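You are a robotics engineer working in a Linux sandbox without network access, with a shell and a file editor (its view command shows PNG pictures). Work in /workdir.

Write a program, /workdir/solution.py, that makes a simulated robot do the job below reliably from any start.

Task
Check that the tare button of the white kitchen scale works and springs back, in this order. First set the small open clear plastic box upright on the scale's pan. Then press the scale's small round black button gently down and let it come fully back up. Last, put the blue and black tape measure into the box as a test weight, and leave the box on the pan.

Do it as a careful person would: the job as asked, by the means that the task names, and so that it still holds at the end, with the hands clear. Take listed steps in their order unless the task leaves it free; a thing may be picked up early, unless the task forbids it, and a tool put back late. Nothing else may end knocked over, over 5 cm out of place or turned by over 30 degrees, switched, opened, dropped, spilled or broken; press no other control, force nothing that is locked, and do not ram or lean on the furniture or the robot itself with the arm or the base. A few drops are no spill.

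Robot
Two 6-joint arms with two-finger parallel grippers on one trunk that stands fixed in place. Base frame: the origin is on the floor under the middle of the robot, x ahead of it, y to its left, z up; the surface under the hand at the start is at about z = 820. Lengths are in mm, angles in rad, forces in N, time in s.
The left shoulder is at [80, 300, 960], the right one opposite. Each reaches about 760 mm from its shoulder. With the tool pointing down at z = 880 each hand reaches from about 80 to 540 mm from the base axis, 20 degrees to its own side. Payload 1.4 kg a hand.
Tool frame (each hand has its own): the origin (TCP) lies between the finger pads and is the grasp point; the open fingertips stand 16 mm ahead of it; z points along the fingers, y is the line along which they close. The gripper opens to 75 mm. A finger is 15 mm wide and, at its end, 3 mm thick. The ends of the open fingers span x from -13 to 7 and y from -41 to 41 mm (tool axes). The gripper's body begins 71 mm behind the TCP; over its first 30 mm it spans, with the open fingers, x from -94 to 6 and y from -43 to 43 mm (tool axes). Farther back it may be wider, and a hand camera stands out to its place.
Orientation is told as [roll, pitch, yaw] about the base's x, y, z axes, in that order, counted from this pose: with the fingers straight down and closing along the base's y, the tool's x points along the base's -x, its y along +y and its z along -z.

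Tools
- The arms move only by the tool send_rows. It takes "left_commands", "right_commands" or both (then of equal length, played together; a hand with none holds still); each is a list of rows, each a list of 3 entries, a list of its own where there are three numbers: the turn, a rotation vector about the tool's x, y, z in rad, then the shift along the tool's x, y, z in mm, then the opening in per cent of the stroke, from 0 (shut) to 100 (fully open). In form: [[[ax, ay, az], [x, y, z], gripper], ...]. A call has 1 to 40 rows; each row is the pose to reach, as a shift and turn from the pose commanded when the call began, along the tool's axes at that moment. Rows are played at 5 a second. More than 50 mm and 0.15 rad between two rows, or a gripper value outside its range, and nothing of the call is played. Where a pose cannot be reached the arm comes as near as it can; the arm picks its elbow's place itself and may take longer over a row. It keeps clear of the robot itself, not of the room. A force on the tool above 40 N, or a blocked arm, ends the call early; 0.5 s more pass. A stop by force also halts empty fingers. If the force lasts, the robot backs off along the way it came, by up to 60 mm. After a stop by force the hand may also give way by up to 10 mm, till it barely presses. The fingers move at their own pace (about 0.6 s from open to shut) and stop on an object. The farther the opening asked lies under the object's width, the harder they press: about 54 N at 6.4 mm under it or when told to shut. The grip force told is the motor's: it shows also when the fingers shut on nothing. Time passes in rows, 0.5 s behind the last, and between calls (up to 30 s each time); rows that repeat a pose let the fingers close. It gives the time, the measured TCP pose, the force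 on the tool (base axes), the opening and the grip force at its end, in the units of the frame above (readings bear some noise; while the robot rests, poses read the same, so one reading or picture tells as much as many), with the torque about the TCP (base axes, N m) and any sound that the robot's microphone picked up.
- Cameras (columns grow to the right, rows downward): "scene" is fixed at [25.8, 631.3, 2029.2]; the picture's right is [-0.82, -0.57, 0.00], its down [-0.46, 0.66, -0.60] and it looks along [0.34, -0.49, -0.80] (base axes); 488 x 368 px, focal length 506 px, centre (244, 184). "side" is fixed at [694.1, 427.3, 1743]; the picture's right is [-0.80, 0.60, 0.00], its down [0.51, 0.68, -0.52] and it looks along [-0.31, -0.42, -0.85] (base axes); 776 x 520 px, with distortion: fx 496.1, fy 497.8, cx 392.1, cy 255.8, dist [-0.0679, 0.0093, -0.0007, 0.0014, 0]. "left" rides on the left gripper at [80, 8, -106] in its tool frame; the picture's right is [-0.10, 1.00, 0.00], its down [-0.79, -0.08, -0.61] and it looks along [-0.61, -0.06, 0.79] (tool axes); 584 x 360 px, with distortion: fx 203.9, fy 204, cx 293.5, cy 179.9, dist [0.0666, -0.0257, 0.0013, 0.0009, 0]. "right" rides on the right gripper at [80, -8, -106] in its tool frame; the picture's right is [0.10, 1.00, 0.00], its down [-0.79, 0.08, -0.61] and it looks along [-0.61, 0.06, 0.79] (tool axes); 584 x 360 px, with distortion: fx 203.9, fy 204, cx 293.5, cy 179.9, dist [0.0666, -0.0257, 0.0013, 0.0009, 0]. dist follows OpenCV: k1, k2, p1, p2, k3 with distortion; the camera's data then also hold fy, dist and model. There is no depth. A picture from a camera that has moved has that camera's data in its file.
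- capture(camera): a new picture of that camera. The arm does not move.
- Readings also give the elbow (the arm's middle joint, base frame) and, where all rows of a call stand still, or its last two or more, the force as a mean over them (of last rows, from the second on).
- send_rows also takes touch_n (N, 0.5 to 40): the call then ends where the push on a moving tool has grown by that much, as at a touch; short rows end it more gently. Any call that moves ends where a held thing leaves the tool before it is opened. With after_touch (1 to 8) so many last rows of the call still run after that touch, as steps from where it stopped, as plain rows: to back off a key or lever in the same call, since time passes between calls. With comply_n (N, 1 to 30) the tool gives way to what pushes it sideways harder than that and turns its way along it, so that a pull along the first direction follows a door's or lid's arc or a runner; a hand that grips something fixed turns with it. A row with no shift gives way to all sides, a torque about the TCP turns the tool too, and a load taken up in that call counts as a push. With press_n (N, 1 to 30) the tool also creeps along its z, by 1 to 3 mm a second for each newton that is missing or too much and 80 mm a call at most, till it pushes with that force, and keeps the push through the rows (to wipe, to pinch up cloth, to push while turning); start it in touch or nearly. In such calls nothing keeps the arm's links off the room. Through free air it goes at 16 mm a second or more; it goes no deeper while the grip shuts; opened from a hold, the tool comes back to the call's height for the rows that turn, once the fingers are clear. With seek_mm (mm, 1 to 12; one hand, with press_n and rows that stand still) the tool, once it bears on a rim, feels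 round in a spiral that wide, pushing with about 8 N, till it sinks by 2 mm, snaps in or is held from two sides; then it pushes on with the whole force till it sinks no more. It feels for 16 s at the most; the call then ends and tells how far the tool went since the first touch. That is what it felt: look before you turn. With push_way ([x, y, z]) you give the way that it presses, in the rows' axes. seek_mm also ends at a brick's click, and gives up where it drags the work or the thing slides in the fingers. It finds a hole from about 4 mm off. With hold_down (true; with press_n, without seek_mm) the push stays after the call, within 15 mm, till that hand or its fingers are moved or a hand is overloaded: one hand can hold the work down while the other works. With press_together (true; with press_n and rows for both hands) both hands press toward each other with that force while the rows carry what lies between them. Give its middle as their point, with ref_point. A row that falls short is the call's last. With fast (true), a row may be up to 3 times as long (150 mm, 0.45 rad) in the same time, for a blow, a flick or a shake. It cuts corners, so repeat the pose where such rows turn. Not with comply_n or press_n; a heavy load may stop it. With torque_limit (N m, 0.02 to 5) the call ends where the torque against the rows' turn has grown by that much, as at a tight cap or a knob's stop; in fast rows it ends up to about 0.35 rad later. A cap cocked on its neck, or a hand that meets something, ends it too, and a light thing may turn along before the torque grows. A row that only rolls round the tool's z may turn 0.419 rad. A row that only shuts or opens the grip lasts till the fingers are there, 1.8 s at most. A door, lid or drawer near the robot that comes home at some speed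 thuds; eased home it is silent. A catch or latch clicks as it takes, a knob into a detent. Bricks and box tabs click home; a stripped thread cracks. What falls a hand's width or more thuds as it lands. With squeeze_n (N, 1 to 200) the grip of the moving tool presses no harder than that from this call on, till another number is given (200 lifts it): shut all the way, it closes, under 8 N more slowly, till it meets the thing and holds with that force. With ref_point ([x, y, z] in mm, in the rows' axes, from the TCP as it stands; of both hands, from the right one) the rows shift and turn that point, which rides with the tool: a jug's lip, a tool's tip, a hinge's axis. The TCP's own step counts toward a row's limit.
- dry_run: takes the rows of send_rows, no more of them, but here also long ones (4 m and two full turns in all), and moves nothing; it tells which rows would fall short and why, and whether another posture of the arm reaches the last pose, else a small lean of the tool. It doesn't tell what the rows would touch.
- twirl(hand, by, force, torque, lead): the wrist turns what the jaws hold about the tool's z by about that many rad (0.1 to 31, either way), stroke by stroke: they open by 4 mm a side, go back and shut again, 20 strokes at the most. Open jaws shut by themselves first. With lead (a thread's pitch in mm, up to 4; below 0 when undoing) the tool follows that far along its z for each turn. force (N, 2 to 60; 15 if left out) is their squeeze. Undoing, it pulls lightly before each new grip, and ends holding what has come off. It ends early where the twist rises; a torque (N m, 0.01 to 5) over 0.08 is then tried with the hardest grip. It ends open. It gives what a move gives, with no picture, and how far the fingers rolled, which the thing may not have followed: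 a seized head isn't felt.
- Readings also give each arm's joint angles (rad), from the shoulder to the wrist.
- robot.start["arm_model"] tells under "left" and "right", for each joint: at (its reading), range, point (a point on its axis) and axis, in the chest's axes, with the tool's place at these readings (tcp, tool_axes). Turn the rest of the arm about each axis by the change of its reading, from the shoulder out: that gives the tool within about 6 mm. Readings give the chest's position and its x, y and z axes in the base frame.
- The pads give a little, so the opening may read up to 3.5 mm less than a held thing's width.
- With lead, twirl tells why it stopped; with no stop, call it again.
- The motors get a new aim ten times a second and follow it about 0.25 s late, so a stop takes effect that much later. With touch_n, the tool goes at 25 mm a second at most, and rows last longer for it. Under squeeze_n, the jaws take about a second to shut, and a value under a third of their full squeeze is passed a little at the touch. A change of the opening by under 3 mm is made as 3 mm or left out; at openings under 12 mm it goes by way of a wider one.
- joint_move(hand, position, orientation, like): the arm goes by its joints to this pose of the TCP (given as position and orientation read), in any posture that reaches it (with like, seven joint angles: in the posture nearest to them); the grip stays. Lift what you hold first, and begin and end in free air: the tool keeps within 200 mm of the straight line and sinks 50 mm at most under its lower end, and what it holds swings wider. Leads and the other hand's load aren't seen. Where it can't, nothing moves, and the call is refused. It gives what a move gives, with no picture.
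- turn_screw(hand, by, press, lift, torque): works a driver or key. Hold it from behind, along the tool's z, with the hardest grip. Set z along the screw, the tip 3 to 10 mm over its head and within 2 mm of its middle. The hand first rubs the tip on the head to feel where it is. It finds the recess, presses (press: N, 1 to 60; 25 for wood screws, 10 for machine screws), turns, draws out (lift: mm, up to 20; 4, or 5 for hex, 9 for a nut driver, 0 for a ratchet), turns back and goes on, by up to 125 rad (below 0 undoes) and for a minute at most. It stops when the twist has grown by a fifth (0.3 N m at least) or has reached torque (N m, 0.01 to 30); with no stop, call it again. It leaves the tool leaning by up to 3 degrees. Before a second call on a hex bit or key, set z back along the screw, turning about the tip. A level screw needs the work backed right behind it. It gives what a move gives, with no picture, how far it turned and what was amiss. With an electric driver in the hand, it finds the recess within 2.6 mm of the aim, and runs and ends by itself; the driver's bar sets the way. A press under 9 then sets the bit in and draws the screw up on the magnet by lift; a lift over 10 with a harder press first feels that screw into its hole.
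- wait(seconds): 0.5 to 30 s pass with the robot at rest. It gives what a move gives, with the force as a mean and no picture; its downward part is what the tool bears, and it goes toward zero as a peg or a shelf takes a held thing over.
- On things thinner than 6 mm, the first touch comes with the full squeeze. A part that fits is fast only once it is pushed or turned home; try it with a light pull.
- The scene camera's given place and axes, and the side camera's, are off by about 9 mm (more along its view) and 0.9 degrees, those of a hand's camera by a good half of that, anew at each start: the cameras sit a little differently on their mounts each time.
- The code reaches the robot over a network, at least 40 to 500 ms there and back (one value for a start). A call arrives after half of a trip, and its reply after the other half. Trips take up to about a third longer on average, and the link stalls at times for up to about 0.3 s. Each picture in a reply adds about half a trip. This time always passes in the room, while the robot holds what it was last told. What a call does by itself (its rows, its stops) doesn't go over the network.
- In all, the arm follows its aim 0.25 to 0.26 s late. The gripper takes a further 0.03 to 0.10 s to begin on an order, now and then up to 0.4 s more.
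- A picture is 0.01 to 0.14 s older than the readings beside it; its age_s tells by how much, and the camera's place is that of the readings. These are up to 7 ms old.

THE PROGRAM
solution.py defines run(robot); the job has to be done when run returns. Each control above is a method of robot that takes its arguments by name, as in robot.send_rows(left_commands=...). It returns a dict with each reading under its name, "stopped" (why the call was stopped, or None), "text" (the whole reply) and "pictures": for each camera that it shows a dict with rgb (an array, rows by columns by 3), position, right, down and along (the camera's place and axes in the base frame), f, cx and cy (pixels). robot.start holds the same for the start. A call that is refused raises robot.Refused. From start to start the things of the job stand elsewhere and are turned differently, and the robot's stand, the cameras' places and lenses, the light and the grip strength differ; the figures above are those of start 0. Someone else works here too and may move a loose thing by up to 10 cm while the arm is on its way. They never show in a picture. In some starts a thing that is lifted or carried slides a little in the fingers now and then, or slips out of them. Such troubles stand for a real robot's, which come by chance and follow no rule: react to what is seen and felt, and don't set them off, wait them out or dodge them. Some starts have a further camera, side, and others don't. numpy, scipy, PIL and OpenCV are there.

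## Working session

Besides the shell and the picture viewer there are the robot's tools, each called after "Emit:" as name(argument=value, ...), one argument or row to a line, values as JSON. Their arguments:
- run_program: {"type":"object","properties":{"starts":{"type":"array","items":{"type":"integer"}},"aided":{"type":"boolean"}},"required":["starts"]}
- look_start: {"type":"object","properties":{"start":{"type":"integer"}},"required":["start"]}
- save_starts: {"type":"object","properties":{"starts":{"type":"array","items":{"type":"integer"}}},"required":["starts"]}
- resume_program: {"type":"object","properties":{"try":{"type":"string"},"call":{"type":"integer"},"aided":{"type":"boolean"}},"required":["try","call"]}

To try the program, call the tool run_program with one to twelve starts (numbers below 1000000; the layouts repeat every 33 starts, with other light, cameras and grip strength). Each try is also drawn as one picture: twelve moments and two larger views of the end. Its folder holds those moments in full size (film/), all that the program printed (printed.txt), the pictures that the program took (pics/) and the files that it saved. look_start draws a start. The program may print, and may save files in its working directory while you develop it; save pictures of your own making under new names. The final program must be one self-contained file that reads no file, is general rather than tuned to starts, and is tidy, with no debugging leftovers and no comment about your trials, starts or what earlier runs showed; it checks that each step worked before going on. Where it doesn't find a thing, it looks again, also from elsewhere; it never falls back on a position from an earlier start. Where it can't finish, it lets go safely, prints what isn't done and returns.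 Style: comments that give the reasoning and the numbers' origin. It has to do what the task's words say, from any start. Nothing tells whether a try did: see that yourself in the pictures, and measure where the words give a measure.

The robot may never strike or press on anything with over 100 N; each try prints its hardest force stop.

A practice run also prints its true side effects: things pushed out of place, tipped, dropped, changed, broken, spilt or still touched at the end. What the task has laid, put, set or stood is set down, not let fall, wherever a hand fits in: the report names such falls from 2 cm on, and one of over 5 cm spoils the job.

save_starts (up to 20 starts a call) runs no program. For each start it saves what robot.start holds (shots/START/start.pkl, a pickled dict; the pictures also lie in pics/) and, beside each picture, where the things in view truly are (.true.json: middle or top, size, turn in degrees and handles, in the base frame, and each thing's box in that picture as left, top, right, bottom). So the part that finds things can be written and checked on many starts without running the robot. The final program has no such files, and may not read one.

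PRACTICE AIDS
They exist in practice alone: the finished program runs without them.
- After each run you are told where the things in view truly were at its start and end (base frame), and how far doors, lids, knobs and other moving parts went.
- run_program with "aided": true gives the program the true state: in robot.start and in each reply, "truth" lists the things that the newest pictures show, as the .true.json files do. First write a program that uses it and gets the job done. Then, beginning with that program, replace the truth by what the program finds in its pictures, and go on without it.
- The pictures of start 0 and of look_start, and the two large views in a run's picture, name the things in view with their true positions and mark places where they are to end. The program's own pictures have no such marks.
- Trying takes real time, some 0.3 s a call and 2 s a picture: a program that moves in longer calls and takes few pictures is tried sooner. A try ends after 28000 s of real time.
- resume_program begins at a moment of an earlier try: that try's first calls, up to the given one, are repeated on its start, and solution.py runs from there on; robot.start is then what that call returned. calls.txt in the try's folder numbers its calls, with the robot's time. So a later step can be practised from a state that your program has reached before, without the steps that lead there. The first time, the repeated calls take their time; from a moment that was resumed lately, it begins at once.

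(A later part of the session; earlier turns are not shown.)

```bash
cd /workdir/dev; cat parts/20_shapes.py parts/30_scale.py
```

```text
# ---------------------------------------------------------------- shapes
# Each thing has its own frame, with the origin under its middle on the surface
# that it stands on and x along its long side.

def outline(a, b, radius, step):
    """Points and outward normals round a rounded rectangle of half sides a and b."""
    points, normals = [], []
    for k, corner in enumerate([(1, 1), (-1, 1), (-1, -1), (1, -1)]):
        count = int(radius * np.pi / 2 / step + 0.5)
        for share in (np.arange(count) + 0.5) / max(count, 1):
            n = np.array([np.cos((k + share) * np.pi / 2), np.sin((k + share) * np.pi / 2)])
            points.append(np.multiply(corner, [a - radius, b - radius]) + radius * n)
            normals.append(n)
        n = np.array([(0, 1), (-1, 0), (0, -1), (1, 0)][k], float)
        half = (a, b)[k % 2] - radius
        count = int(2 * half / step + 0.5)
        for share in (np.arange(count) + 0.5) / max(count, 1):
            points.append(n * [a, b] + np.array([-n[1], n[0]]) * half * (2 * share - 1))
            normals.append(n)
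    return np.array(points), np.array(normals)


def ring(a, b, radius, z, step, middle=(0, 0)):
    """A level outline as rows of point and outward normal."""
    points, normals = outline(a, b, radius, step)
    return np.c_[points + middle, np.full(len(points), z), normals, np.zeros(len(points))]


CIRCLE = ring(1, 1, 1, 0, 0.4)[:, :3]


def tubes(centres, along, radius, out, span):
    """Short pieces of a rounded edge, once for each side that can stand out in a picture.

    The surface is there within the angle span of the direction out.
    """
    out = out / np.linalg.norm(out, axis=-1, keepdims=True)
    columns = [*np.transpose(centres), *np.transpose(along), radius, *np.transpose(out), np.cos(span)]
    rows = np.column_stack(np.broadcast_arrays(*columns))
    return np.vstack([rows, rows * [1, 1, 1, -1, -1, -1, 1, 1, 1, 1, 1]])


def block(xs, ys, zs):
    return np.array(list(itertools.product(xs, ys, zs)), float)


# A finger is a wedge: its edge on the camera's side is straight, the other
# slants by 42 degrees. Rows: tool z, from x, to x, thickness. The end is as
# the task gives it; the rest is measured from the hand cameras' pictures.
FINGER = [(16, -6, 7, 3), (8, -13, 7, 5), (0, -20, 7, 8), (-10, -29, 7, 12), (-20, -38, 7, 15),
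          (-31, -48, 7, 19), (-42, -58, 7, 22), (-60, -90, 8, 23), (-71, -90, 8, 23)]
BODY = block((-94, -60, -25, 8), (-45, 0, 45), (-58, -101))
WRIST = block((-76, -12), (-32, 32), (-101, -150, -200))
STALK = np.vstack([block((15, 45), (-10, 10), (-105, -120)), block((70, 102), (-22, 22), (-98, -130))])


def finger(sign, opening):
    return np.array([(x, sign * (opening / 2 + y), z) for z, x0, x1, thick in FINGER
                     for x in (x0, (x0 + x1) / 2, x1) for y in (0, thick)], float)


def hand_points(opening):
    return np.vstack([finger(1, opening), finger(-1, opening), BODY, WRIST, STALK])


def arm_parts(hand, q, opening):
    """The arm as convex clouds in the base frame; the first three are what its own camera sees."""
    frames = chain(hand, q)
    parts = [apply(frames[-1], p) for p in (finger(1, opening), finger(-1, opening), BODY, WRIST, STALK)]
    # The links are some 80 mm thick; the wrist's motor stands out 110 mm ahead.
    link = np.vstack([45 * np.eye(3), -45 * np.eye(3), block((-26, 26), (-26, 26), (-26, 26))])
    parts += [np.vstack([apply(a, link), apply(b, link)]) for a, b in zip(frames[:3], frames[1:4])]
    return parts + [apply(frames[3], block((-110, 0), (-35, 35), (-45, 35)))]


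# ---------------------------------------------------------------- pictures

class View:
    """A picture with its camera's pose T (x right, y down, z along the view)."""

    def __init__(self, name, picture):
        self.name = name
        self.rgb = np.asarray(picture["rgb"])
        self.grey = cv2.cvtColor(self.rgb, cv2.COLOR_RGB2GRAY).astype(np.float32)
        axes = np.array([picture["right"], picture["down"], picture["along"]], float).T
        self.T = pose(Rotation.from_matrix(axes).as_matrix(), picture["position"])
        self.focal = (picture["f"], picture.get("fy") or picture["f"])
        self.centre = (picture["cx"], picture["cy"])
        self.dist = np.zeros(5) if picture.get("dist") is None else np.array(picture["dist"], float)
        self.free = np.ones_like(self.grey)
        self.joints = None
        self.cache = {}

    def pixels(self, local):
        """Pixels of points given in the camera's frame; those behind it land far outside."""
        z = np.maximum(local[..., 2], 1e-3)
        x, y = local[..., 0] / z, local[..., 1] / z
        k1, k2, p1, p2, k3 = self.dist
        r2 = np.minimum(x * x + y * y, 3.5)  # beyond the picture's corner the polynomial folds back
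        radial = 1 + r2 * (k1 + r2 * (k2 + r2 * k3))
        u = x * radial + 2 * p1 * x * y + p2 * (r2 + 2 * np.minimum(x * x, r2))
        v = y * radial + 2 * p2 * x * y + p1 * (r2 + 2 * np.minimum(y * y, r2))
        return np.clip(np.stack([u, v], -1) * self.focal + self.centre, -5000, 5000)

    def project(self, points):
        return self.pixels(apply(inv(self.T), points))

    def cover(self, parts, margin):
        """Mask of the convex clouds' outlines, grown by margin pixels."""
        mask = np.zeros(self.grey.shape, np.uint8)
        for part in parts:
            local = apply(inv(self.T), part)
            local = local[local[:, 2] > 15]
            if len(local) > 2:
                cv2.fillConvexPoly(mask, cv2.convexHull(self.pixels(local).round().astype(np.int32)), 1)
        return cv2.dilate(mask, cv2.getStructuringElement(cv2.MORPH_ELLIPSE, (2 * margin + 1,) * 2))

    def hide(self, parts, margin):
        """Marks what the clouds cover, and the picture's border, as telling nothing."""
        self.free = 1 - self.cover(parts, margin).astype(np.float32)
        self.free[:2] = self.free[-2:] = self.free[:, :2] = self.free[:, -2:] = 0
        self.cache.clear()

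    def slope(self, blur):
        """Gradient of the grey picture per pixel, and 0 where the robot is in the way."""
        if blur not in self.cache:
            soft = cv2.GaussianBlur(self.grey, (0, 0), blur)
            self.cache[blur] = np.dstack([cv2.Sobel(soft, -1, *d) / 8 * self.free for d in ((1, 0), (0, 1))])
        return self.cache[blur]

    def edges(self, to_camera, model):
        """Pixels and outward unit normals in the picture of a ring model's rows."""
        points, out = model[:, :3], model[:, 3:6]
        at = self.pixels(apply(to_camera, points))
        along = self.pixels(apply(to_camera, points + np.cross(UP, out))) - at
        normal = along[..., ::-1] * [1, -1] / (np.linalg.norm(along, axis=-1, keepdims=True) + 1e-9)
        outward = self.pixels(apply(to_camera, points + out)) - at
        return at, normal * np.sign((outward * normal).sum(-1, keepdims=True))

    def contour(self, T, model):
        """Pixels, outward normals and weights of the outline of a tube model at poses T."""
        to_camera = inv(self.T) @ T
        centre, along, radius, out, least = np.split(model, [3, 6, 7, 10], axis=1)
        across = np.cross(along, centre - inv(to_camera)[..., None, :3, 3])
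        size = np.linalg.norm(across, axis=-1, keepdims=True) + 1e-9
        across /= size
        near = radius * np.linalg.norm(along, axis=-1, keepdims=True) / size  # radius over distance
        points = centre + across * radius / np.sqrt(np.maximum(1 - near ** 2, 0.3))
        at = self.pixels(apply(to_camera, points))
        run = 10 * (self.pixels(apply(to_camera, points + along / 10)) - at)
        length = np.linalg.norm(run, axis=-1) + 1e-9
        weight = np.clip(1 + 10 * ((across * out).sum(-1) - least[:, 0]), 0, 1) * np.sqrt(np.minimum(length, 30))
        return at, run[..., ::-1] * [1, -1] / length[..., None], weight / (weight.sum(-1, keepdims=True) + 1e-9)


def sample(image, at):
    """Interpolated values at pixels of any shape; 0 outside the picture."""
    flat = at.reshape(-1, 2).astype(np.float32)
    rows = np.zeros((-(-len(flat) // 512) * 512, 2), np.float32)  # OpenCV wants a map with short sides
    rows[:len(flat)] = flat
    values = cv2.remap(image, rows.reshape(-1, 512, 2), None, cv2.INTER_LINEAR, borderValue=0)
    return values.reshape((-1,) + image.shape[2:])[:len(flat)].reshape(at.shape[:-1] + image.shape[2:])


def sweep(views, model, respond, area, step, yaws, base=TABLE):
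    """The best standing poses of a ring model within area (x0, x1, y0, y1).

    respond(view, pixels, normals) tells how well an edge of the model's kind is
    seen there. It is worked out once for each height and direction on a level
    grid, so that every pose costs only a sum of shifted copies.
    """
    pad = int(np.linalg.norm(model[:, :2], axis=1).max() / step) + 2
    xs = np.arange(area[0] - pad * step, area[1] + pad * step, step)
    ys = np.arange(area[2] - pad * step, area[3] + pad * step, step)
    X, Y = np.meshgrid(xs, ys, indexing="ij")
    ways = 24
    layers = {z: np.zeros((ways,) + X.shape, np.float32) for z in set(model[:, 2])}
    for view, (z, layer) in itertools.product(views, layers.items()):
        points = np.dstack([X, Y, np.full_like(X, base + z)])
        at = view.project(points)
        du, dv = (view.project(points + d) - at for d in np.eye(3)[:2])
        for k in range(ways):
            along = dv * np.cos(2 * np.pi * k / ways) - du * np.sin(2 * np.pi * k / ways)
            normal = along[..., ::-1] * [-1, 1] / (np.linalg.norm(along, axis=-1, keepdims=True) + 1e-9)
            layer[k] += cv2.dilate(respond(view, at, normal).astype(np.float32), np.ones((2, 2)))
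    nx, ny = len(xs) - 2 * pad, len(ys) - 2 * pad
    score = np.zeros((len(yaws), nx, ny), np.float32)
    for total, yaw in zip(score, yaws):
        cells = np.ceil(apply(turn(2, yaw), model[:, :3])[:, :2] / step).astype(int) + pad
        way = np.round((np.arctan2(model[:, 4], model[:, 3]) + yaw) * ways / 2 / np.pi).astype(int) % ways
        for (i, j), k, z in zip(cells, way, model[:, 2]):
            total += layers[z][k, i:i + nx, j:j + ny]
    best, found = score.max(0), []
    for _ in range(5):
        i, j = np.unravel_index(best.argmax(), best.shape)
        found.append(placed(xs[i + pad], ys[j + pad], base, yaws[score[:, i, j].argmax()]))
        best[max(i - 4, 0):i + 5, max(j - 4, 0):j + 5] = -np.inf
    return found


def climb(score, T, spread, rounds=10, tries=160):
    """The best pose near T, which is thought to be off by about spread in its six numbers.

    Each round draws its tries like the best eighth of the round before, so the
    search follows the narrow valleys that a single picture leaves.
    """
    rng = np.random.default_rng(0)
    spread = np.array(spread, float)
    share = np.log((tries // 8 + 0.5) / np.arange(1, tries // 8 + 1))
    share /= share.sum()
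    mean, best, scatter = np.zeros(6), np.zeros(6), 1.4 * np.eye(6)
    for _ in range(rounds):
        x = np.vstack([mean, best, rng.multivariate_normal(mean, scatter, tries)])
        moves = shift(*(x * spread)[:, :3].T)
        moves[:, :3, :3] = Rotation.from_rotvec((x * spread)[:, 3:]).as_matrix()
        elite = x[np.argsort(0.01 * (x ** 2 * (spread > 0)).sum(1) - score(T @ moves))[:len(share)]]
        scatter = 0.8 * ((elite - mean).T * share) @ (elite - mean) + 0.1 * scatter
        mean, best = share @ elite, elite[0]
    return T @ nudge(best * spread)


# ---------------------------------------------------------------- the scale
# Measured from level views of the scale: a white top of 220 x 170 with a
# bevelled edge, the display and the 18 mm button at its near (-x) end, and the
# pan, 140 x 146, behind them.

SCALE_HALF = (110.0, 85.0, 21.0)
PAN = np.array([18.0, 0.0, 18.0])
BUTTON = np.array([-86.0, -55.0, 21.0])  # middle of its top
DISPLAY = np.array([-86.0, 0.0, 18.0])
SCALE_RIM = ring(*SCALE_HALF, 16.8, 6)
BUTTON_RIM = ring(8.7, 8.7, 8.7, 19.7, 4, BUTTON[:2])
DISPLAY_RIM = ring(12, 30, 0, DISPLAY[2], 5, DISPLAY[:2])
WORK_AREA = (330, 830, -600, 600)  # what the hands can get at on the top


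def scale_edges(eye):
    """Edges of the scale seen from eye; their normals point to the brighter side."""
    top, button = SCALE_RIM.copy(), BUTTON_RIM.copy()
    # On the sides that face the camera, the outline is the foot of the white
    # side band, and the foot of the button.
    for rim, foot in ((top, 13.5), (button, 18.0)):
        rim[((eye - rim[:, :3]) * rim[:, 3:]).sum(1) > 0, 2] = foot
    top[:, 3:] *= -1
    return np.vstack([top, button, DISPLAY_RIM])


def brighter(view, at, normal, blur=1.5):
    """How clearly the picture gets brighter along the normal, up to 1."""
    slope = sample(view.slope(blur), at)
    across = (slope * normal).sum(-1)
    along = np.abs((slope * normal[..., ::-1] * [1, -1]).sum(-1))
    return np.clip((across - along) / 4, -0.3, 1)


def shows_button(view, camera):
    """Whether there is a dark spot in the button's place. Glare that washes out the display leaves that."""
    at = view.pixels(apply(inv(camera), BUTTON + np.array([5.5, 17.0])[:, None, None] * CIRCLE))
    spot, round_it = sample(view.grey, at)
    # The button is glossy, and a highlight may cover most of it.
    return sample(view.free, at).min() > 0.99 and spot.min() < 0.75 * np.median(round_it)


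def fit_to_scale(view, camera, window):
    """Fits the camera's pose in the scale's frame to the scale's edges, from a guess.

    Gives the pose, its covariance and the share of all edge points that agree,
    or None if the scale is not there.
    """
    soft, guess = cv2.GaussianBlur(view.grey, (0, 0), 0.7), camera
    for reach in [w for w in (12, 8, 5, 3, 2, 2) if w <= window]:
        model = scale_edges(camera[:3, 3])
        at, normal = view.edges(inv(camera), model)
        offsets = np.arange(-reach - 0.5, reach + 0.6, 0.25)
        line = at[:, None] + offsets[:, None] * normal[:, None]
        profile = sample(soft, line)
        rise = (profile[:, 4:] - profile[:, :-4]) * (sample(view.free, line[:, 2:-2]) > 0.99)
        peak = rise.argmax(1)
        ok = (rise.max(1) > 3) & (peak > 0) & (peak < rise.shape[1] - 1) & (sample(view.free, at) > 0.99)
        if ok.sum() < 40:
            return None
        seen, normal, points = (at + offsets[2:-2][peak, None] * normal)[ok], normal[ok], model[ok, :3]

        def misfit(x):
            now = camera @ nudge(x)
            return np.r_[((view.pixels(apply(inv(now), points)) - seen) * normal).sum(1),
                         six(inv(guess) @ now) / [40, 40, 40, 0.1, 0.1, 0.1]]

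        result = least_squares(misfit, np.zeros(6), loss="cauchy", f_scale=max(0.4, reach / 4),
                               x_scale=[1, 1, 1, 0.003, 0.003, 0.003], max_nfev=12)
        camera = camera @ nudge(result.x)
    agree = np.zeros(len(model), bool)
    agree[ok] = np.abs(result.fun[:-6]) < 0.8
    visible = sample(view.free, at) > 0.99
    marks = np.arange(len(model)) >= len(SCALE_RIM)
    # Any white oblong has the outline; button and display tell that it is the scale, and which way round.
    marked = agree.sum() >= 0.7 * visible.sum() and agree[marks].sum() >= max(10, 0.4 * visible[marks].sum())
    outlined = agree[~marks].sum() >= max(0.8 * visible[~marks].sum(), len(SCALE_RIM) / 2)
    if not (marked or outlined and shows_button(view, camera)):
        return None
    return camera, np.linalg.inv(result.jac.T @ result.jac) * 0.3 ** 2, agree.mean()


def best_fit(fits):
    return max((f for f in fits if f), key=lambda f: f[2], default=None)


def search_scale(view, area=WORK_AREA):
    """The fit of a camera to the scale, wherever that stands."""
    model = scale_edges(np.array([0, 0, 1000]))[::2]
    model[:, 2] = 17
    guesses = sweep([view], model, brighter, area, 4, deg(np.arange(0, 360, 5)))
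    return best_fit(fit_to_scale(view, inv(S) @ view.T, 5) for S in guesses[:3])


def match_scale(view, scale, doubt):
    """The fit of a camera to the scale, when the camera's direction may be off by doubt."""
    camera = inv(scale) @ view.T
    steps = np.linspace(-doubt, doubt, 2 * int(doubt / deg(0.6)) + 1)
    a, b, c = grid(steps, steps, np.array([-0.5, 0, 0.5]) * doubt)
    cameras = camera @ turn(0, a) @ turn(1, b) @ turn(2, c)
    score = brighter(view, *view.edges(inv(cameras), scale_edges(camera[:3, 3])[::2]), blur=2.5).sum(1)
    fits = []
    for _ in range(3):
        k = score.argmax()
        fits.append(fit_to_scale(view, cameras[k], 12))
        score[np.hypot(a - a[k], b - b[k]) < deg(1.5)] = -np.inf
    return best_fit(fits)


def standing_scale(view, fit):
    """The scale's pose on the top by one fit, which tells its direction better than its distance."""
    seen, eye = view.T @ inv(fit[0]), view.T[:3, 3]
    ray = seen[:3, 3] - eye
    return placed(*(eye + ray * (TABLE - eye[2]) / ray[2]), yaw_of(seen))


def same_place(A, B, tolerance):
    return apart(A, B) < tolerance and abs(wrap(yaw_of(A) - yaw_of(B))) < deg(4)


def shows_zero(view, camera):
    """Whether the display has one digit only: "0 g" is 30 mm wide, and each further digit adds 11."""
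    across = np.arange(-27, 27, 0.5)
    strip = block(DISPLAY[0] + np.arange(-3, 4), across, DISPLAY[2:]).reshape(7, -1, 3)
    grey = sample(view.grey, view.pixels(apply(inv(camera), strip))).min(0)
    ink = across[grey < (grey.min() + np.percentile(grey, 80)) / 2]
    return len(ink) > 0 and 22 < np.ptp(ink) < 36


# ---------------------------------------------------------------- calibration
# The hands truly lie some degrees from where they are read. One offset for each
# joint and a shift of the hand's camera on its mount explain that to about a
# millimetre, so these are fitted to pictures of the scale, whose shape is known.

JOINT_DOUBT = deg([1.2, 1.5, 1.5, 2.0, 2.5, 3.0])
HAND_CAMERA_DOUBT = np.array([5, 5, 9, *deg([0.4] * 3)])    # the task's figures
FIXED_CAMERA_DOUBT = np.array([9, 9, 15, *deg([0.8] * 3)])
PLAY = np.array([1.2, 1.2, 1.2, *deg([0.25] * 3)])          # backlash: differs from pose to pose


class Calibration:
    def __init__(self, nominal):
        """nominal: each camera's given pose, in its tool's frame if it rides on a hand."""
        self.nominal = nominal
        self.error = {name: np.zeros(12 if name in HANDS else 6) for name in nominal}
        self.scales = []  # one pose for each place at which the scale has stood
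        self.fits = []

    def offsets(self, hand):
        return self.error[hand][6:]

    def mount(self, name):
        return self.nominal[name] @ nudge(self.error[name][:6])

    def camera(self, view):
        if view.name not in HANDS:
            return self.mount(view.name)
        return forward(view.name, view.joints + self.offsets(view.name)) @ self.mount(view.name)

    def views(self, name):
        return [view for view, *_ in self.fits if view.name == name]

    def dazzled(self, name):
        """Whether the pan comes out as a blank white in this camera's pictures."""
        return np.median([sample(view.grey, view.pixels(apply(back, PAN[None])))
                          for view, _, back, _ in self.fits if view.name == name]) > 240

    def add(self, view, fit, moved=False):
        camera, covariance, _ = fit
        if view.name in HANDS:
            covariance = covariance + np.diag(PLAY ** 2)
        if moved or not self.scales:
            self.scales.append(view.T @ inv(camera))
        self.fits.append((view, len(self.scales) - 1, inv(camera), inv(np.linalg.cholesky(covariance))))
        self.solve()

    def solve(self):
        names = list(self.error)
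        doubt = np.concatenate([np.r_[HAND_CAMERA_DOUBT, JOINT_DOUBT] if n in HANDS else FIXED_CAMERA_DOUBT
                                for n in names])
        cuts = np.cumsum([len(self.error[n]) for n in names])[:-1]

        def misfit(x):
            errors, places = x[:len(doubt)], x[len(doubt):].reshape(-1, 3)
            self.error = dict(zip(names, np.split(errors * doubt, cuts)))
            self.scales = [placed(a, b, TABLE, yaw / 100) for a, b, yaw in places]
            return np.concatenate([weight @ six(back @ inv(self.scales[k]) @ self.camera(view))
                                   for view, k, back, weight in self.fits] + [errors])

        start = np.concatenate([np.concatenate(list(self.error.values())) / doubt]
                               + [[*S[:2, 3], 100 * yaw_of(S)] for S in self.scales])
        misfit(least_squares(misfit, start, loss="soft_l1", f_scale=2.5, max_nfev=25).x)
```

```bash
cd /workdir/dev; cat parts/40_things.py parts/45_seeing.py; cat build.sh
```

```text
# ---------------------------------------------------------------- box and tape measure
# Measured from level views. The box is 162 x 90 x 61 over its rim and tapers to
# a floor of 136 x 68. The tape measure is a D, 69 long and 67 high, and 35
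# thick over the blue disc on each face.

BOX_HEIGHT = 61.0
BOX_FLOOR = 4.0
BOX_TOP, BOX_FOOT = np.array([78.5, 42.5, 20.0]), np.array([68.0, 34.0, 14.0])  # half sides, corner radius
TAPE_RADIUS, TAPE_HALF = 34.0, 17.5
TAPE_HUB = np.array([0.0, 0.0, 33.0])


def box_wall(z):
    """Half sides and corner radius of the wall at a height."""
    share = np.clip(np.asarray(z) / BOX_HEIGHT, 0, 1)
    return [foot + (top - foot) * share for foot, top in zip(BOX_FOOT, BOX_TOP)]


def tape_profile(count):
    angles = np.linspace(0, np.pi, count)
    arc = np.c_[np.cos(angles), np.sin(angles)] * TAPE_RADIUS + TAPE_HUB[::2]
    return np.vstack([arc, block((-TAPE_RADIUS, TAPE_RADIUS), (0, 16), [0])[:, :2]])


POINTS = {"box": np.vstack([ring(*box_wall(z), z, 15)[:, :3] for z in (0, 20, 40, BOX_HEIGHT)]),
          "tape": np.array([(x, y, z) for x, z in tape_profile(9) for y in (-TAPE_HALF, TAPE_HALF)]),
          "scale": np.vstack([ring(*SCALE_HALF, z, 30)[:, :3] for z in (0, PAN[2])])}
MIDDLE = {"box": np.array([0, 0, BOX_HEIGHT / 2]), "tape": TAPE_HUB, "scale": PAN * [0, 0, 1]}


def middle(thing, T):
    return apply(T, MIDDLE[thing][None])[..., 0, :]


def rounded(x, y, a, b, radius):
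    """Signed distance to a rounded rectangle."""
    dx, dy = np.abs(x) - a + radius, np.abs(y) - b + radius
    return np.hypot(np.maximum(dx, 0), np.maximum(dy, 0)) + np.minimum(np.maximum(dx, dy), 0) - radius


def gap(thing, T, points):
    """Signed distance from points to a thing at pose T."""
    x, y, z = np.moveaxis(apply(inv(T), points), -1, 0)
    if thing == "scale":
        beside, beyond = rounded(x, y, *SCALE_HALF), z - PAN[2]
    elif thing == "box":
        beside, beyond = np.abs(rounded(x, y, *box_wall(z))) - 2, z - BOX_HEIGHT
    else:
        beside = np.maximum(np.hypot(x, np.maximum(z - TAPE_HUB[2], 0)) - TAPE_RADIUS, -z)
        beyond = np.abs(y) - TAPE_HALF
    return np.hypot(np.maximum(beside, 0), np.maximum(beyond, 0)) + np.minimum(np.maximum(beside, beyond), 0)


def clearance(points, things):
    """Least distance from each cloud of points to the table and the things."""
    gaps = [gap(thing, T, points) for thing, T in things.items()]
    return np.min(gaps + [points[..., 2] - TABLE], axis=0).min(-1)


def resting(thing, T, height):
    """The poses T, raised or lowered until the thing touches a level surface."""
    return shift(0, 0, height - apply(T, POINTS[thing])[..., 2].min(-1)) @ T


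def ground(points, things):
    """Height of what a thing would rest on at these points: the table, the scale or the box's floor."""
    x, y, _ = np.moveaxis(apply(inv(things["scale"]), points), -1, 0)
    height = np.where(rounded(x, y, *SCALE_HALF) < 0, TABLE + PAN[2], TABLE)
    if "box" in things:
        x, y, _ = np.moveaxis(apply(inv(things["box"]), points), -1, 0)
        height = np.where(rounded(x, y, *BOX_TOP) < 0, things["box"][2, 3] + BOX_FLOOR, height)
    return height


def landed(thing, T, things):
    """How a thing that is lowered at pose T comes to rest: level, or leaning on the scale's edge."""
    a, b = grid(*[deg(np.arange(-18, 19, 3))] * 2)
    at = shift(*middle(thing, T))
    poses = at @ turn(0, a) @ turn(1, b) @ inv(at) @ T
    points = apply(poses, POINTS[thing])
    rise = (ground(points, others(things, thing)) - points[..., 2]).max(-1)
    return shift(0, 0, rise.min()) @ poses[rise.argmin()]


def sunk(thing, T, things):
    """Whether a pose is impossible, because it reaches through most of the scale's height."""
    return gap("scale", things["scale"], apply(T, POINTS[thing])).min() < -0.8 * PAN[2]


def in_box(tape, box):
    x, y, z = apply(inv(box), middle("tape", tape)[None])[0]
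    return rounded(x, y, *BOX_FOOT) < 0 and z < BOX_HEIGHT


def others(things, thing):
    return {name: T for name, T in things.items() if name != thing}


# ---------------------------------------------------------------- finding them
# Both are matched by their outlines. The clear box is brighter than the top and
# darker than the scale, so only the direction of its faint edges counts. The
# tape measure, black or blue, is darker in red than what lies behind it.

def box_outline():
    """The rim's bead, 5.6 thick, the rounded edge of the floor, and the walls' four corners."""
    rim, foot = ring(*BOX_TOP, BOX_HEIGHT - 2.8, 10), ring(*BOX_FOOT - 3, 3.5, 10)
    parts = [tubes(rim[:, :3], 10 * np.cross(UP, rim[:, 3:]), 2.8, rim[:, 3:], np.pi),
             tubes(foot[:, :3], 10 * np.cross(UP, foot[:, 3:]), 3.5, foot[:, 3:] - UP, deg(50))]
    z = np.linspace(7, 50, 6)
    a, b, radius = box_wall(z)
    for x, y in itertools.product((-1, 1), repeat=2):
        axis = np.c_[x * (a - radius), y * (b - radius), z]
        parts.append(tubes(axis, axis[1] - axis[0], radius + 0.5, np.array([x, y, -0.2]), deg(45)))
    return np.vstack(parts)


def tape_outline():
    """The edges of both faces, rounded by 5 mm, the round top, and the foot's two ends."""
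    radius, across, rows = TAPE_RADIUS - 4.5, np.array([0.0, 1.0, 0.0]), []
    for corner, side in ((radius, 1), (0.1, -1)):  # round above the hub, square below it
        edge = ring(radius, radius, corner, 0, 7)[:, [0, 2, 1, 3, 5, 4]]
        rows.append(edge[side * edge[:, 2] > 0])
    points, normals = np.split(np.vstack(rows), 2, axis=1)
    # Toward the foot the case grows 4 mm longer, and thinner away from the discs.
    points[:, 0] *= 1 + 0.06 * (-points[:, 2] / radius).clip(0)
    half = TAPE_HALF - 5 - 0.12 * (np.linalg.norm(points, axis=1, keepdims=True) - radius)
    steps = (-10, -3.5, 3.5, 10)
    parts = [tubes(block([0], steps, TAPE_HUB[2:]), 7 * across, radius + 5, UP, deg(90))]
    for s in (-1, 1):
        face = TAPE_HUB + points + s * half * across
        parts += [tubes(face, 7 * np.cross(across, normals), 5, normals + s * across, deg(45)),
                  tubes(block([s * (radius + 2)], steps, [4]), 7 * across, 5, np.array([s, 0, -1]), deg(45))]
    return np.vstack(parts)


def lined_up(view, at, normal):
    """From about -1 to 1: whether the edges at these pixels lie square to the normals."""
    if "lines" not in view.cache:
        u, v = np.moveaxis(view.slope(1.3), -1, 0)
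        tensor = cv2.GaussianBlur(np.dstack([u * u - v * v, 2 * u * v, u * u + v * v]), (0, 0), 1.0)
        grain = 3 * np.percentile(tensor[..., 2][view.free > 0], 30) + 0.05
        view.cache["lines"] = tensor[..., :2] * (view.free / (strength(tensor[..., 2]) + grain))[..., None]
    lines, u, v = sample(view.cache["lines"], at), normal[..., 0], normal[..., 1]
    return lines[..., 0] * (u * u - v * v) + lines[..., 1] * 2 * u * v


def dark_inside(view, at, normal):
    """From about -1 to 1: whether red rises along the normals, by some per cent a pixel or more."""
    if "red" not in view.cache:
        red = cv2.GaussianBlur(np.log(view.rgb[..., 0] + np.float32(15)), (0, 0), 2.0)
        slope = np.dstack([cv2.Sobel(red, -1, *d) / 8 * view.free for d in ((1, 0), (0, 1))])
        view.cache["red"] = slope / np.sqrt(strength((slope ** 2).sum(-1)) + 0.02 ** 2)[..., None]
    across = (sample(view.cache["red"], at) * normal).sum(-1)
    return across * np.abs(across)


def strength(energy):
    """What an edge is measured against: mostly itself, but its surroundings too, so that its crest stands out."""
    return 0.7 * energy + 0.3 * cv2.GaussianBlur(energy, (0, 0), 4.0)


LOOKS = {"box": (box_outline(), lined_up), "tape": (tape_outline(), dark_inside)}
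CHANCE = 0.25  # the match that clutter reaches now and then
# Between that and the things' own match, by the number of pictures. Shadow and
# glare weaken an outline in all of them, while a chance match does not recur.
SURE = {"box": {2: 0.46, 4: 0.40}, "tape": {2: 0.65, 4: 0.45}}


def agreement(thing, views, T):
    """The mean match of the outline at poses T, up to 1; drawn toward chance where little of it is in view."""
    if T.ndim == 3 and len(T) > 200:  # a few at a time, to spare memory
        return np.concatenate([agreement(thing, views, part) for part in np.array_split(T, len(T) // 100)])
    model, respond = LOOKS[thing]
    match = shown = 0
    for view in views:
        at, normal, weight = view.contour(T, model)
        match += (respond(view, at, normal) * weight).sum(-1)
        shown += (sample(view.free, at) * weight).sum(-1)
    return (match + 0.4 * CHANCE) / (shown + 0.4)


def refine(thing, views, T, spread, pivot=None):
    """The best pose near T. spread is that of the six numbers of the pivot, by default level at the thing's middle."""
    pivot = shift(*middle(thing, T)) if pivot is None else pivot
    rest = inv(pivot) @ T
    return climb(lambda P: agreement(thing, views, P @ rest), pivot, spread) @ rest


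BOX_RINGS = np.vstack([ring(*BOX_TOP + 1.5, BOX_HEIGHT - 2.5, 7), ring(*BOX_FOOT + 1.5, 2, 11)])


def box_guesses(views, area, things):
    """The best poses at the top's height and at the pan's, less those inside the scale or in the air beside it."""
    def respond(view, at, normal):
        return lined_up(view, at, normal) - 0.4 * sample(view.free, at)

    poses = np.concatenate([sweep(views, BOX_RINGS, respond, area, 4, deg(np.arange(0, 180, 5)), base)
                            for base in (TABLE, TABLE + PAN[2])])
    x, y, z = (inv(things["scale"]) @ poses)[:, :3, 3].T
    astray = rounded(x, y, *SCALE_HALF) * np.sign(z - PAN[2] / 2)
    return poses[astray <= max(10, astray.min())]


def tape_colours(view):
    """For each pixel: dark in red, blue, and in view."""
    if "colours" not in view.cache:
        rgb = cv2.GaussianBlur(view.rgb.astype(np.float32), (0, 0), 0.8)
        # The top around the scale gives the picture's brightness and colour cast.
        at = view.project(block(np.arange(460, 760, 10), np.arange(-450, 450, 10), [TABLE]))
        top = sample(rgb, at)[sample(view.free, at) > 0.99]
        red, _, blue = np.moveaxis(rgb / (np.median(top if len(top) > 20 else rgb.reshape(-1, 3), axis=0) + 1), -1, 0)
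        tint = np.clip(((blue - red) / (blue + red + 0.15) - 0.08) / 0.15, 0, 1)
        dark = np.maximum(np.clip((0.85 - red) / 0.25, 0, 1), tint)
        view.cache["colours"] = np.dstack([dark, tint, np.ones_like(dark)]) * view.free[..., None]
    return view.cache["colours"]


LYING = turn(0, np.pi / 2) @ shift(*-TAPE_HUB)
# Five groups: standing, and lying with the foot to each of four sides.
TAPE_STANCES = [resting("tape", poses, 0) for poses in [turn(2, deg(np.arange(0, 180, 15)))]
                + np.split(turn(2, deg(np.arange(0, 360, 18))) @ LYING, 4)]


def tape_guesses(views, area, things):
    """The best of each group of stances, at places that are dark, with some blue, and light all round."""
    x, y = grid(np.arange(area[0], area[1], 5.0), np.arange(area[2], area[3], 5.0))
    base = ground(np.c_[x, y, 0 * x], others(things, "tape"))
    rank = shown = 0
    for view in views:
        hubs = apply(inv(view.T), np.c_[x, y, base + 26])
        core, round_it = (sample(tape_colours(view), view.pixels(hubs[:, None] + r * CIRCLE)) for r in (26, 48))
        rank = rank + (core[..., 0].mean(1) + 0.3 * core[..., 1].max(1) - 0.8 * core[..., 1].mean(1) ** 2
                       - round_it[..., 0].sum(1) / (round_it[..., 2].sum(1) + 0.1)) * core[..., 2].mean(1)
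        shown = shown + core[..., 2].mean(1)
    rank = rank / (shown + 0.5)
    found = []
    for _ in range(4):
        k = rank.argmax()
        near = np.hypot(x - x[k], y - y[k])
        found += best_stances(views, shift(x, y, base)[near < 20])
        rank[near < 30] = -np.inf
    return found


def best_stances(views, places):
    return [best_of("tape", views, (places[:, None] @ stances).reshape(-1, 4, 4))[0] for stances in TAPE_STANCES]


GUESSES = {"box": box_guesses, "tape": tape_guesses}
LEVEL = [5, 5, 0, 0, 0, 0.1]  # how far off a guess at a level thing may be


def best_of(thing, views, poses):
    """The poses, the best match first."""
    poses = np.array(poses)
    return poses[np.argsort(-agreement(thing, views, poses))]


def locate(thing, views, area, things):
    """Poses of a thing that rests level within area (x0, x1, y0, y1), the best match first."""
    guesses = best_of(thing, views, GUESSES[thing](views, area, things))
    return best_of(thing, views, [refine(thing, views, T, LEVEL) for T in guesses[:5]])


ANY_WAY = shift(0, 0, np.zeros(600))
ANY_WAY[:, :3, :3] = Rotation.random(len(ANY_WAY), random_state=0).as_matrix()


def black_foot(views, T):
    """From 0 to 1: whether both corners of the tape measure's foot are black. Its blue slider juts out like one."""
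    corners = apply(T, block((-30, 30), (-12, 12), [5]))
    dark, blue, shown = np.moveaxis([sample(tape_colours(view), view.project(corners)) for view in views], -1, 0)
    return (dark - blue + 1 - shown).reshape(len(views), 2, 2).max(2).mean()


def examine(thing, views, T, things):
    """The pose of a thing that close pictures show at about T: level, unless it has fallen and leans on something."""
    things, hub = others(things, thing), middle(thing, T)
    starts = [T, landed(thing, T, things)]
    if thing == "tape":  # being nearly round, it is found at its place sooner than the right way round
        x, y = grid(*(c + np.arange(-12, 13, 3) for c in hub[:2]))
        places = shift(x, y, ground(np.c_[x, y, 0 * x], things))
        T = max([T] + [refine(thing, views, S, LEVEL) for S in best_stances(views, places)],
                key=lambda S: agreement(thing, views, S) + 0.3 * black_foot(views, S))
        starts += list(best_of(thing, views, places[len(x) // 2] @ shift(*TAPE_HUB) @ ANY_WAY @ shift(*-TAPE_HUB))[:4])
    askew = best_of(thing, views, [refine(thing, views, S, [6, 6, 6, 0.15, 0.15, 0.15]) for S in starts])[0]
    askew = refine(thing, views, askew, [2, 2, 2, 0.05, 0.05, 0.05])
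    leans = min(gap(name, S, apply(askew, POINTS[thing])).min() for name, S in things.items()) < 6
    if leans and (sunk(thing, T, things) or agreement(thing, views, askew) > agreement(thing, views, T) + 0.1):
        return askew if askew[2, 1] > 0 else askew @ turn(2, np.pi)  # the same shape, with its y side up
    return T


def recognised(thing, views, T, things):
    """Whether two or four close pictures show the thing at pose T."""
    if sunk(thing, T, things):
        return False  # what matches there is the scale's own outline
    if thing == "tape":
        inside = [tape_colours(view)[view.cover([apply(T, POINTS[thing])], 0) > 0] for view in views]
        _, blue, shown = np.vstack(inside).sum(0)
        if not 0.02 * shown < blue < 0.6 * shown:
            return False  # other dark things are all black or all blue
    return agreement(thing, views, T) > SURE[thing][len(views)]


def shifted(thing, views, T):
    """Whether the thing matches clearly better somewhere within 110 mm than at pose T."""
    spread = [4, 4, 2.5, 0.012, 0.012, 0.05]  # what the calibration leaves
    x, y = grid(*[np.arange(-104.0, 105, 4)] * 2)
    x, y = (a[np.abs(np.hypot(x, y) - 65) < 45] for a in (x, y))
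    poses = shift(x, y, 0) @ T
    rank = agreement(thing, views, poses)
    here = refine(thing, views, T, spread)
    for _ in range(3):
        k = rank.argmax()
        there = refine(thing, views, poses[k], spread)
        if apart(there, here) > 15 and agreement(thing, views, there) > agreement(thing, views, here) + 0.05:
            return True
        rank[np.hypot(x - x[k], y - y[k]) < 15] = -np.inf
    return agreement(thing, views, here) < CHANCE + 0.05


def around(T, reach):
    return T[0, 3] - reach, T[0, 3] + reach, T[1, 3] - reach, T[1, 3] + reach


#!/bin/sh
cd /workdir/dev
cat parts/*.py > sol.py
if [ "$1" != "none" ]; then cp sol.py ../solution.py; for f in "$@"; do cat $f >> ../solution.py; done; fi
```

```bash
cd /workdir/dev && ./build.sh && cmp ../solution.py solution_v7.py && echo same; awk 'length>120' ../solution.py | wc -l; grep -nE "truth|open\(|pickle|imwrite|DEV" ../solution.py; python -m py_compile ../solution.py && echo ok; cp -r parts parts_v7
```

```text
same
0
ok
```

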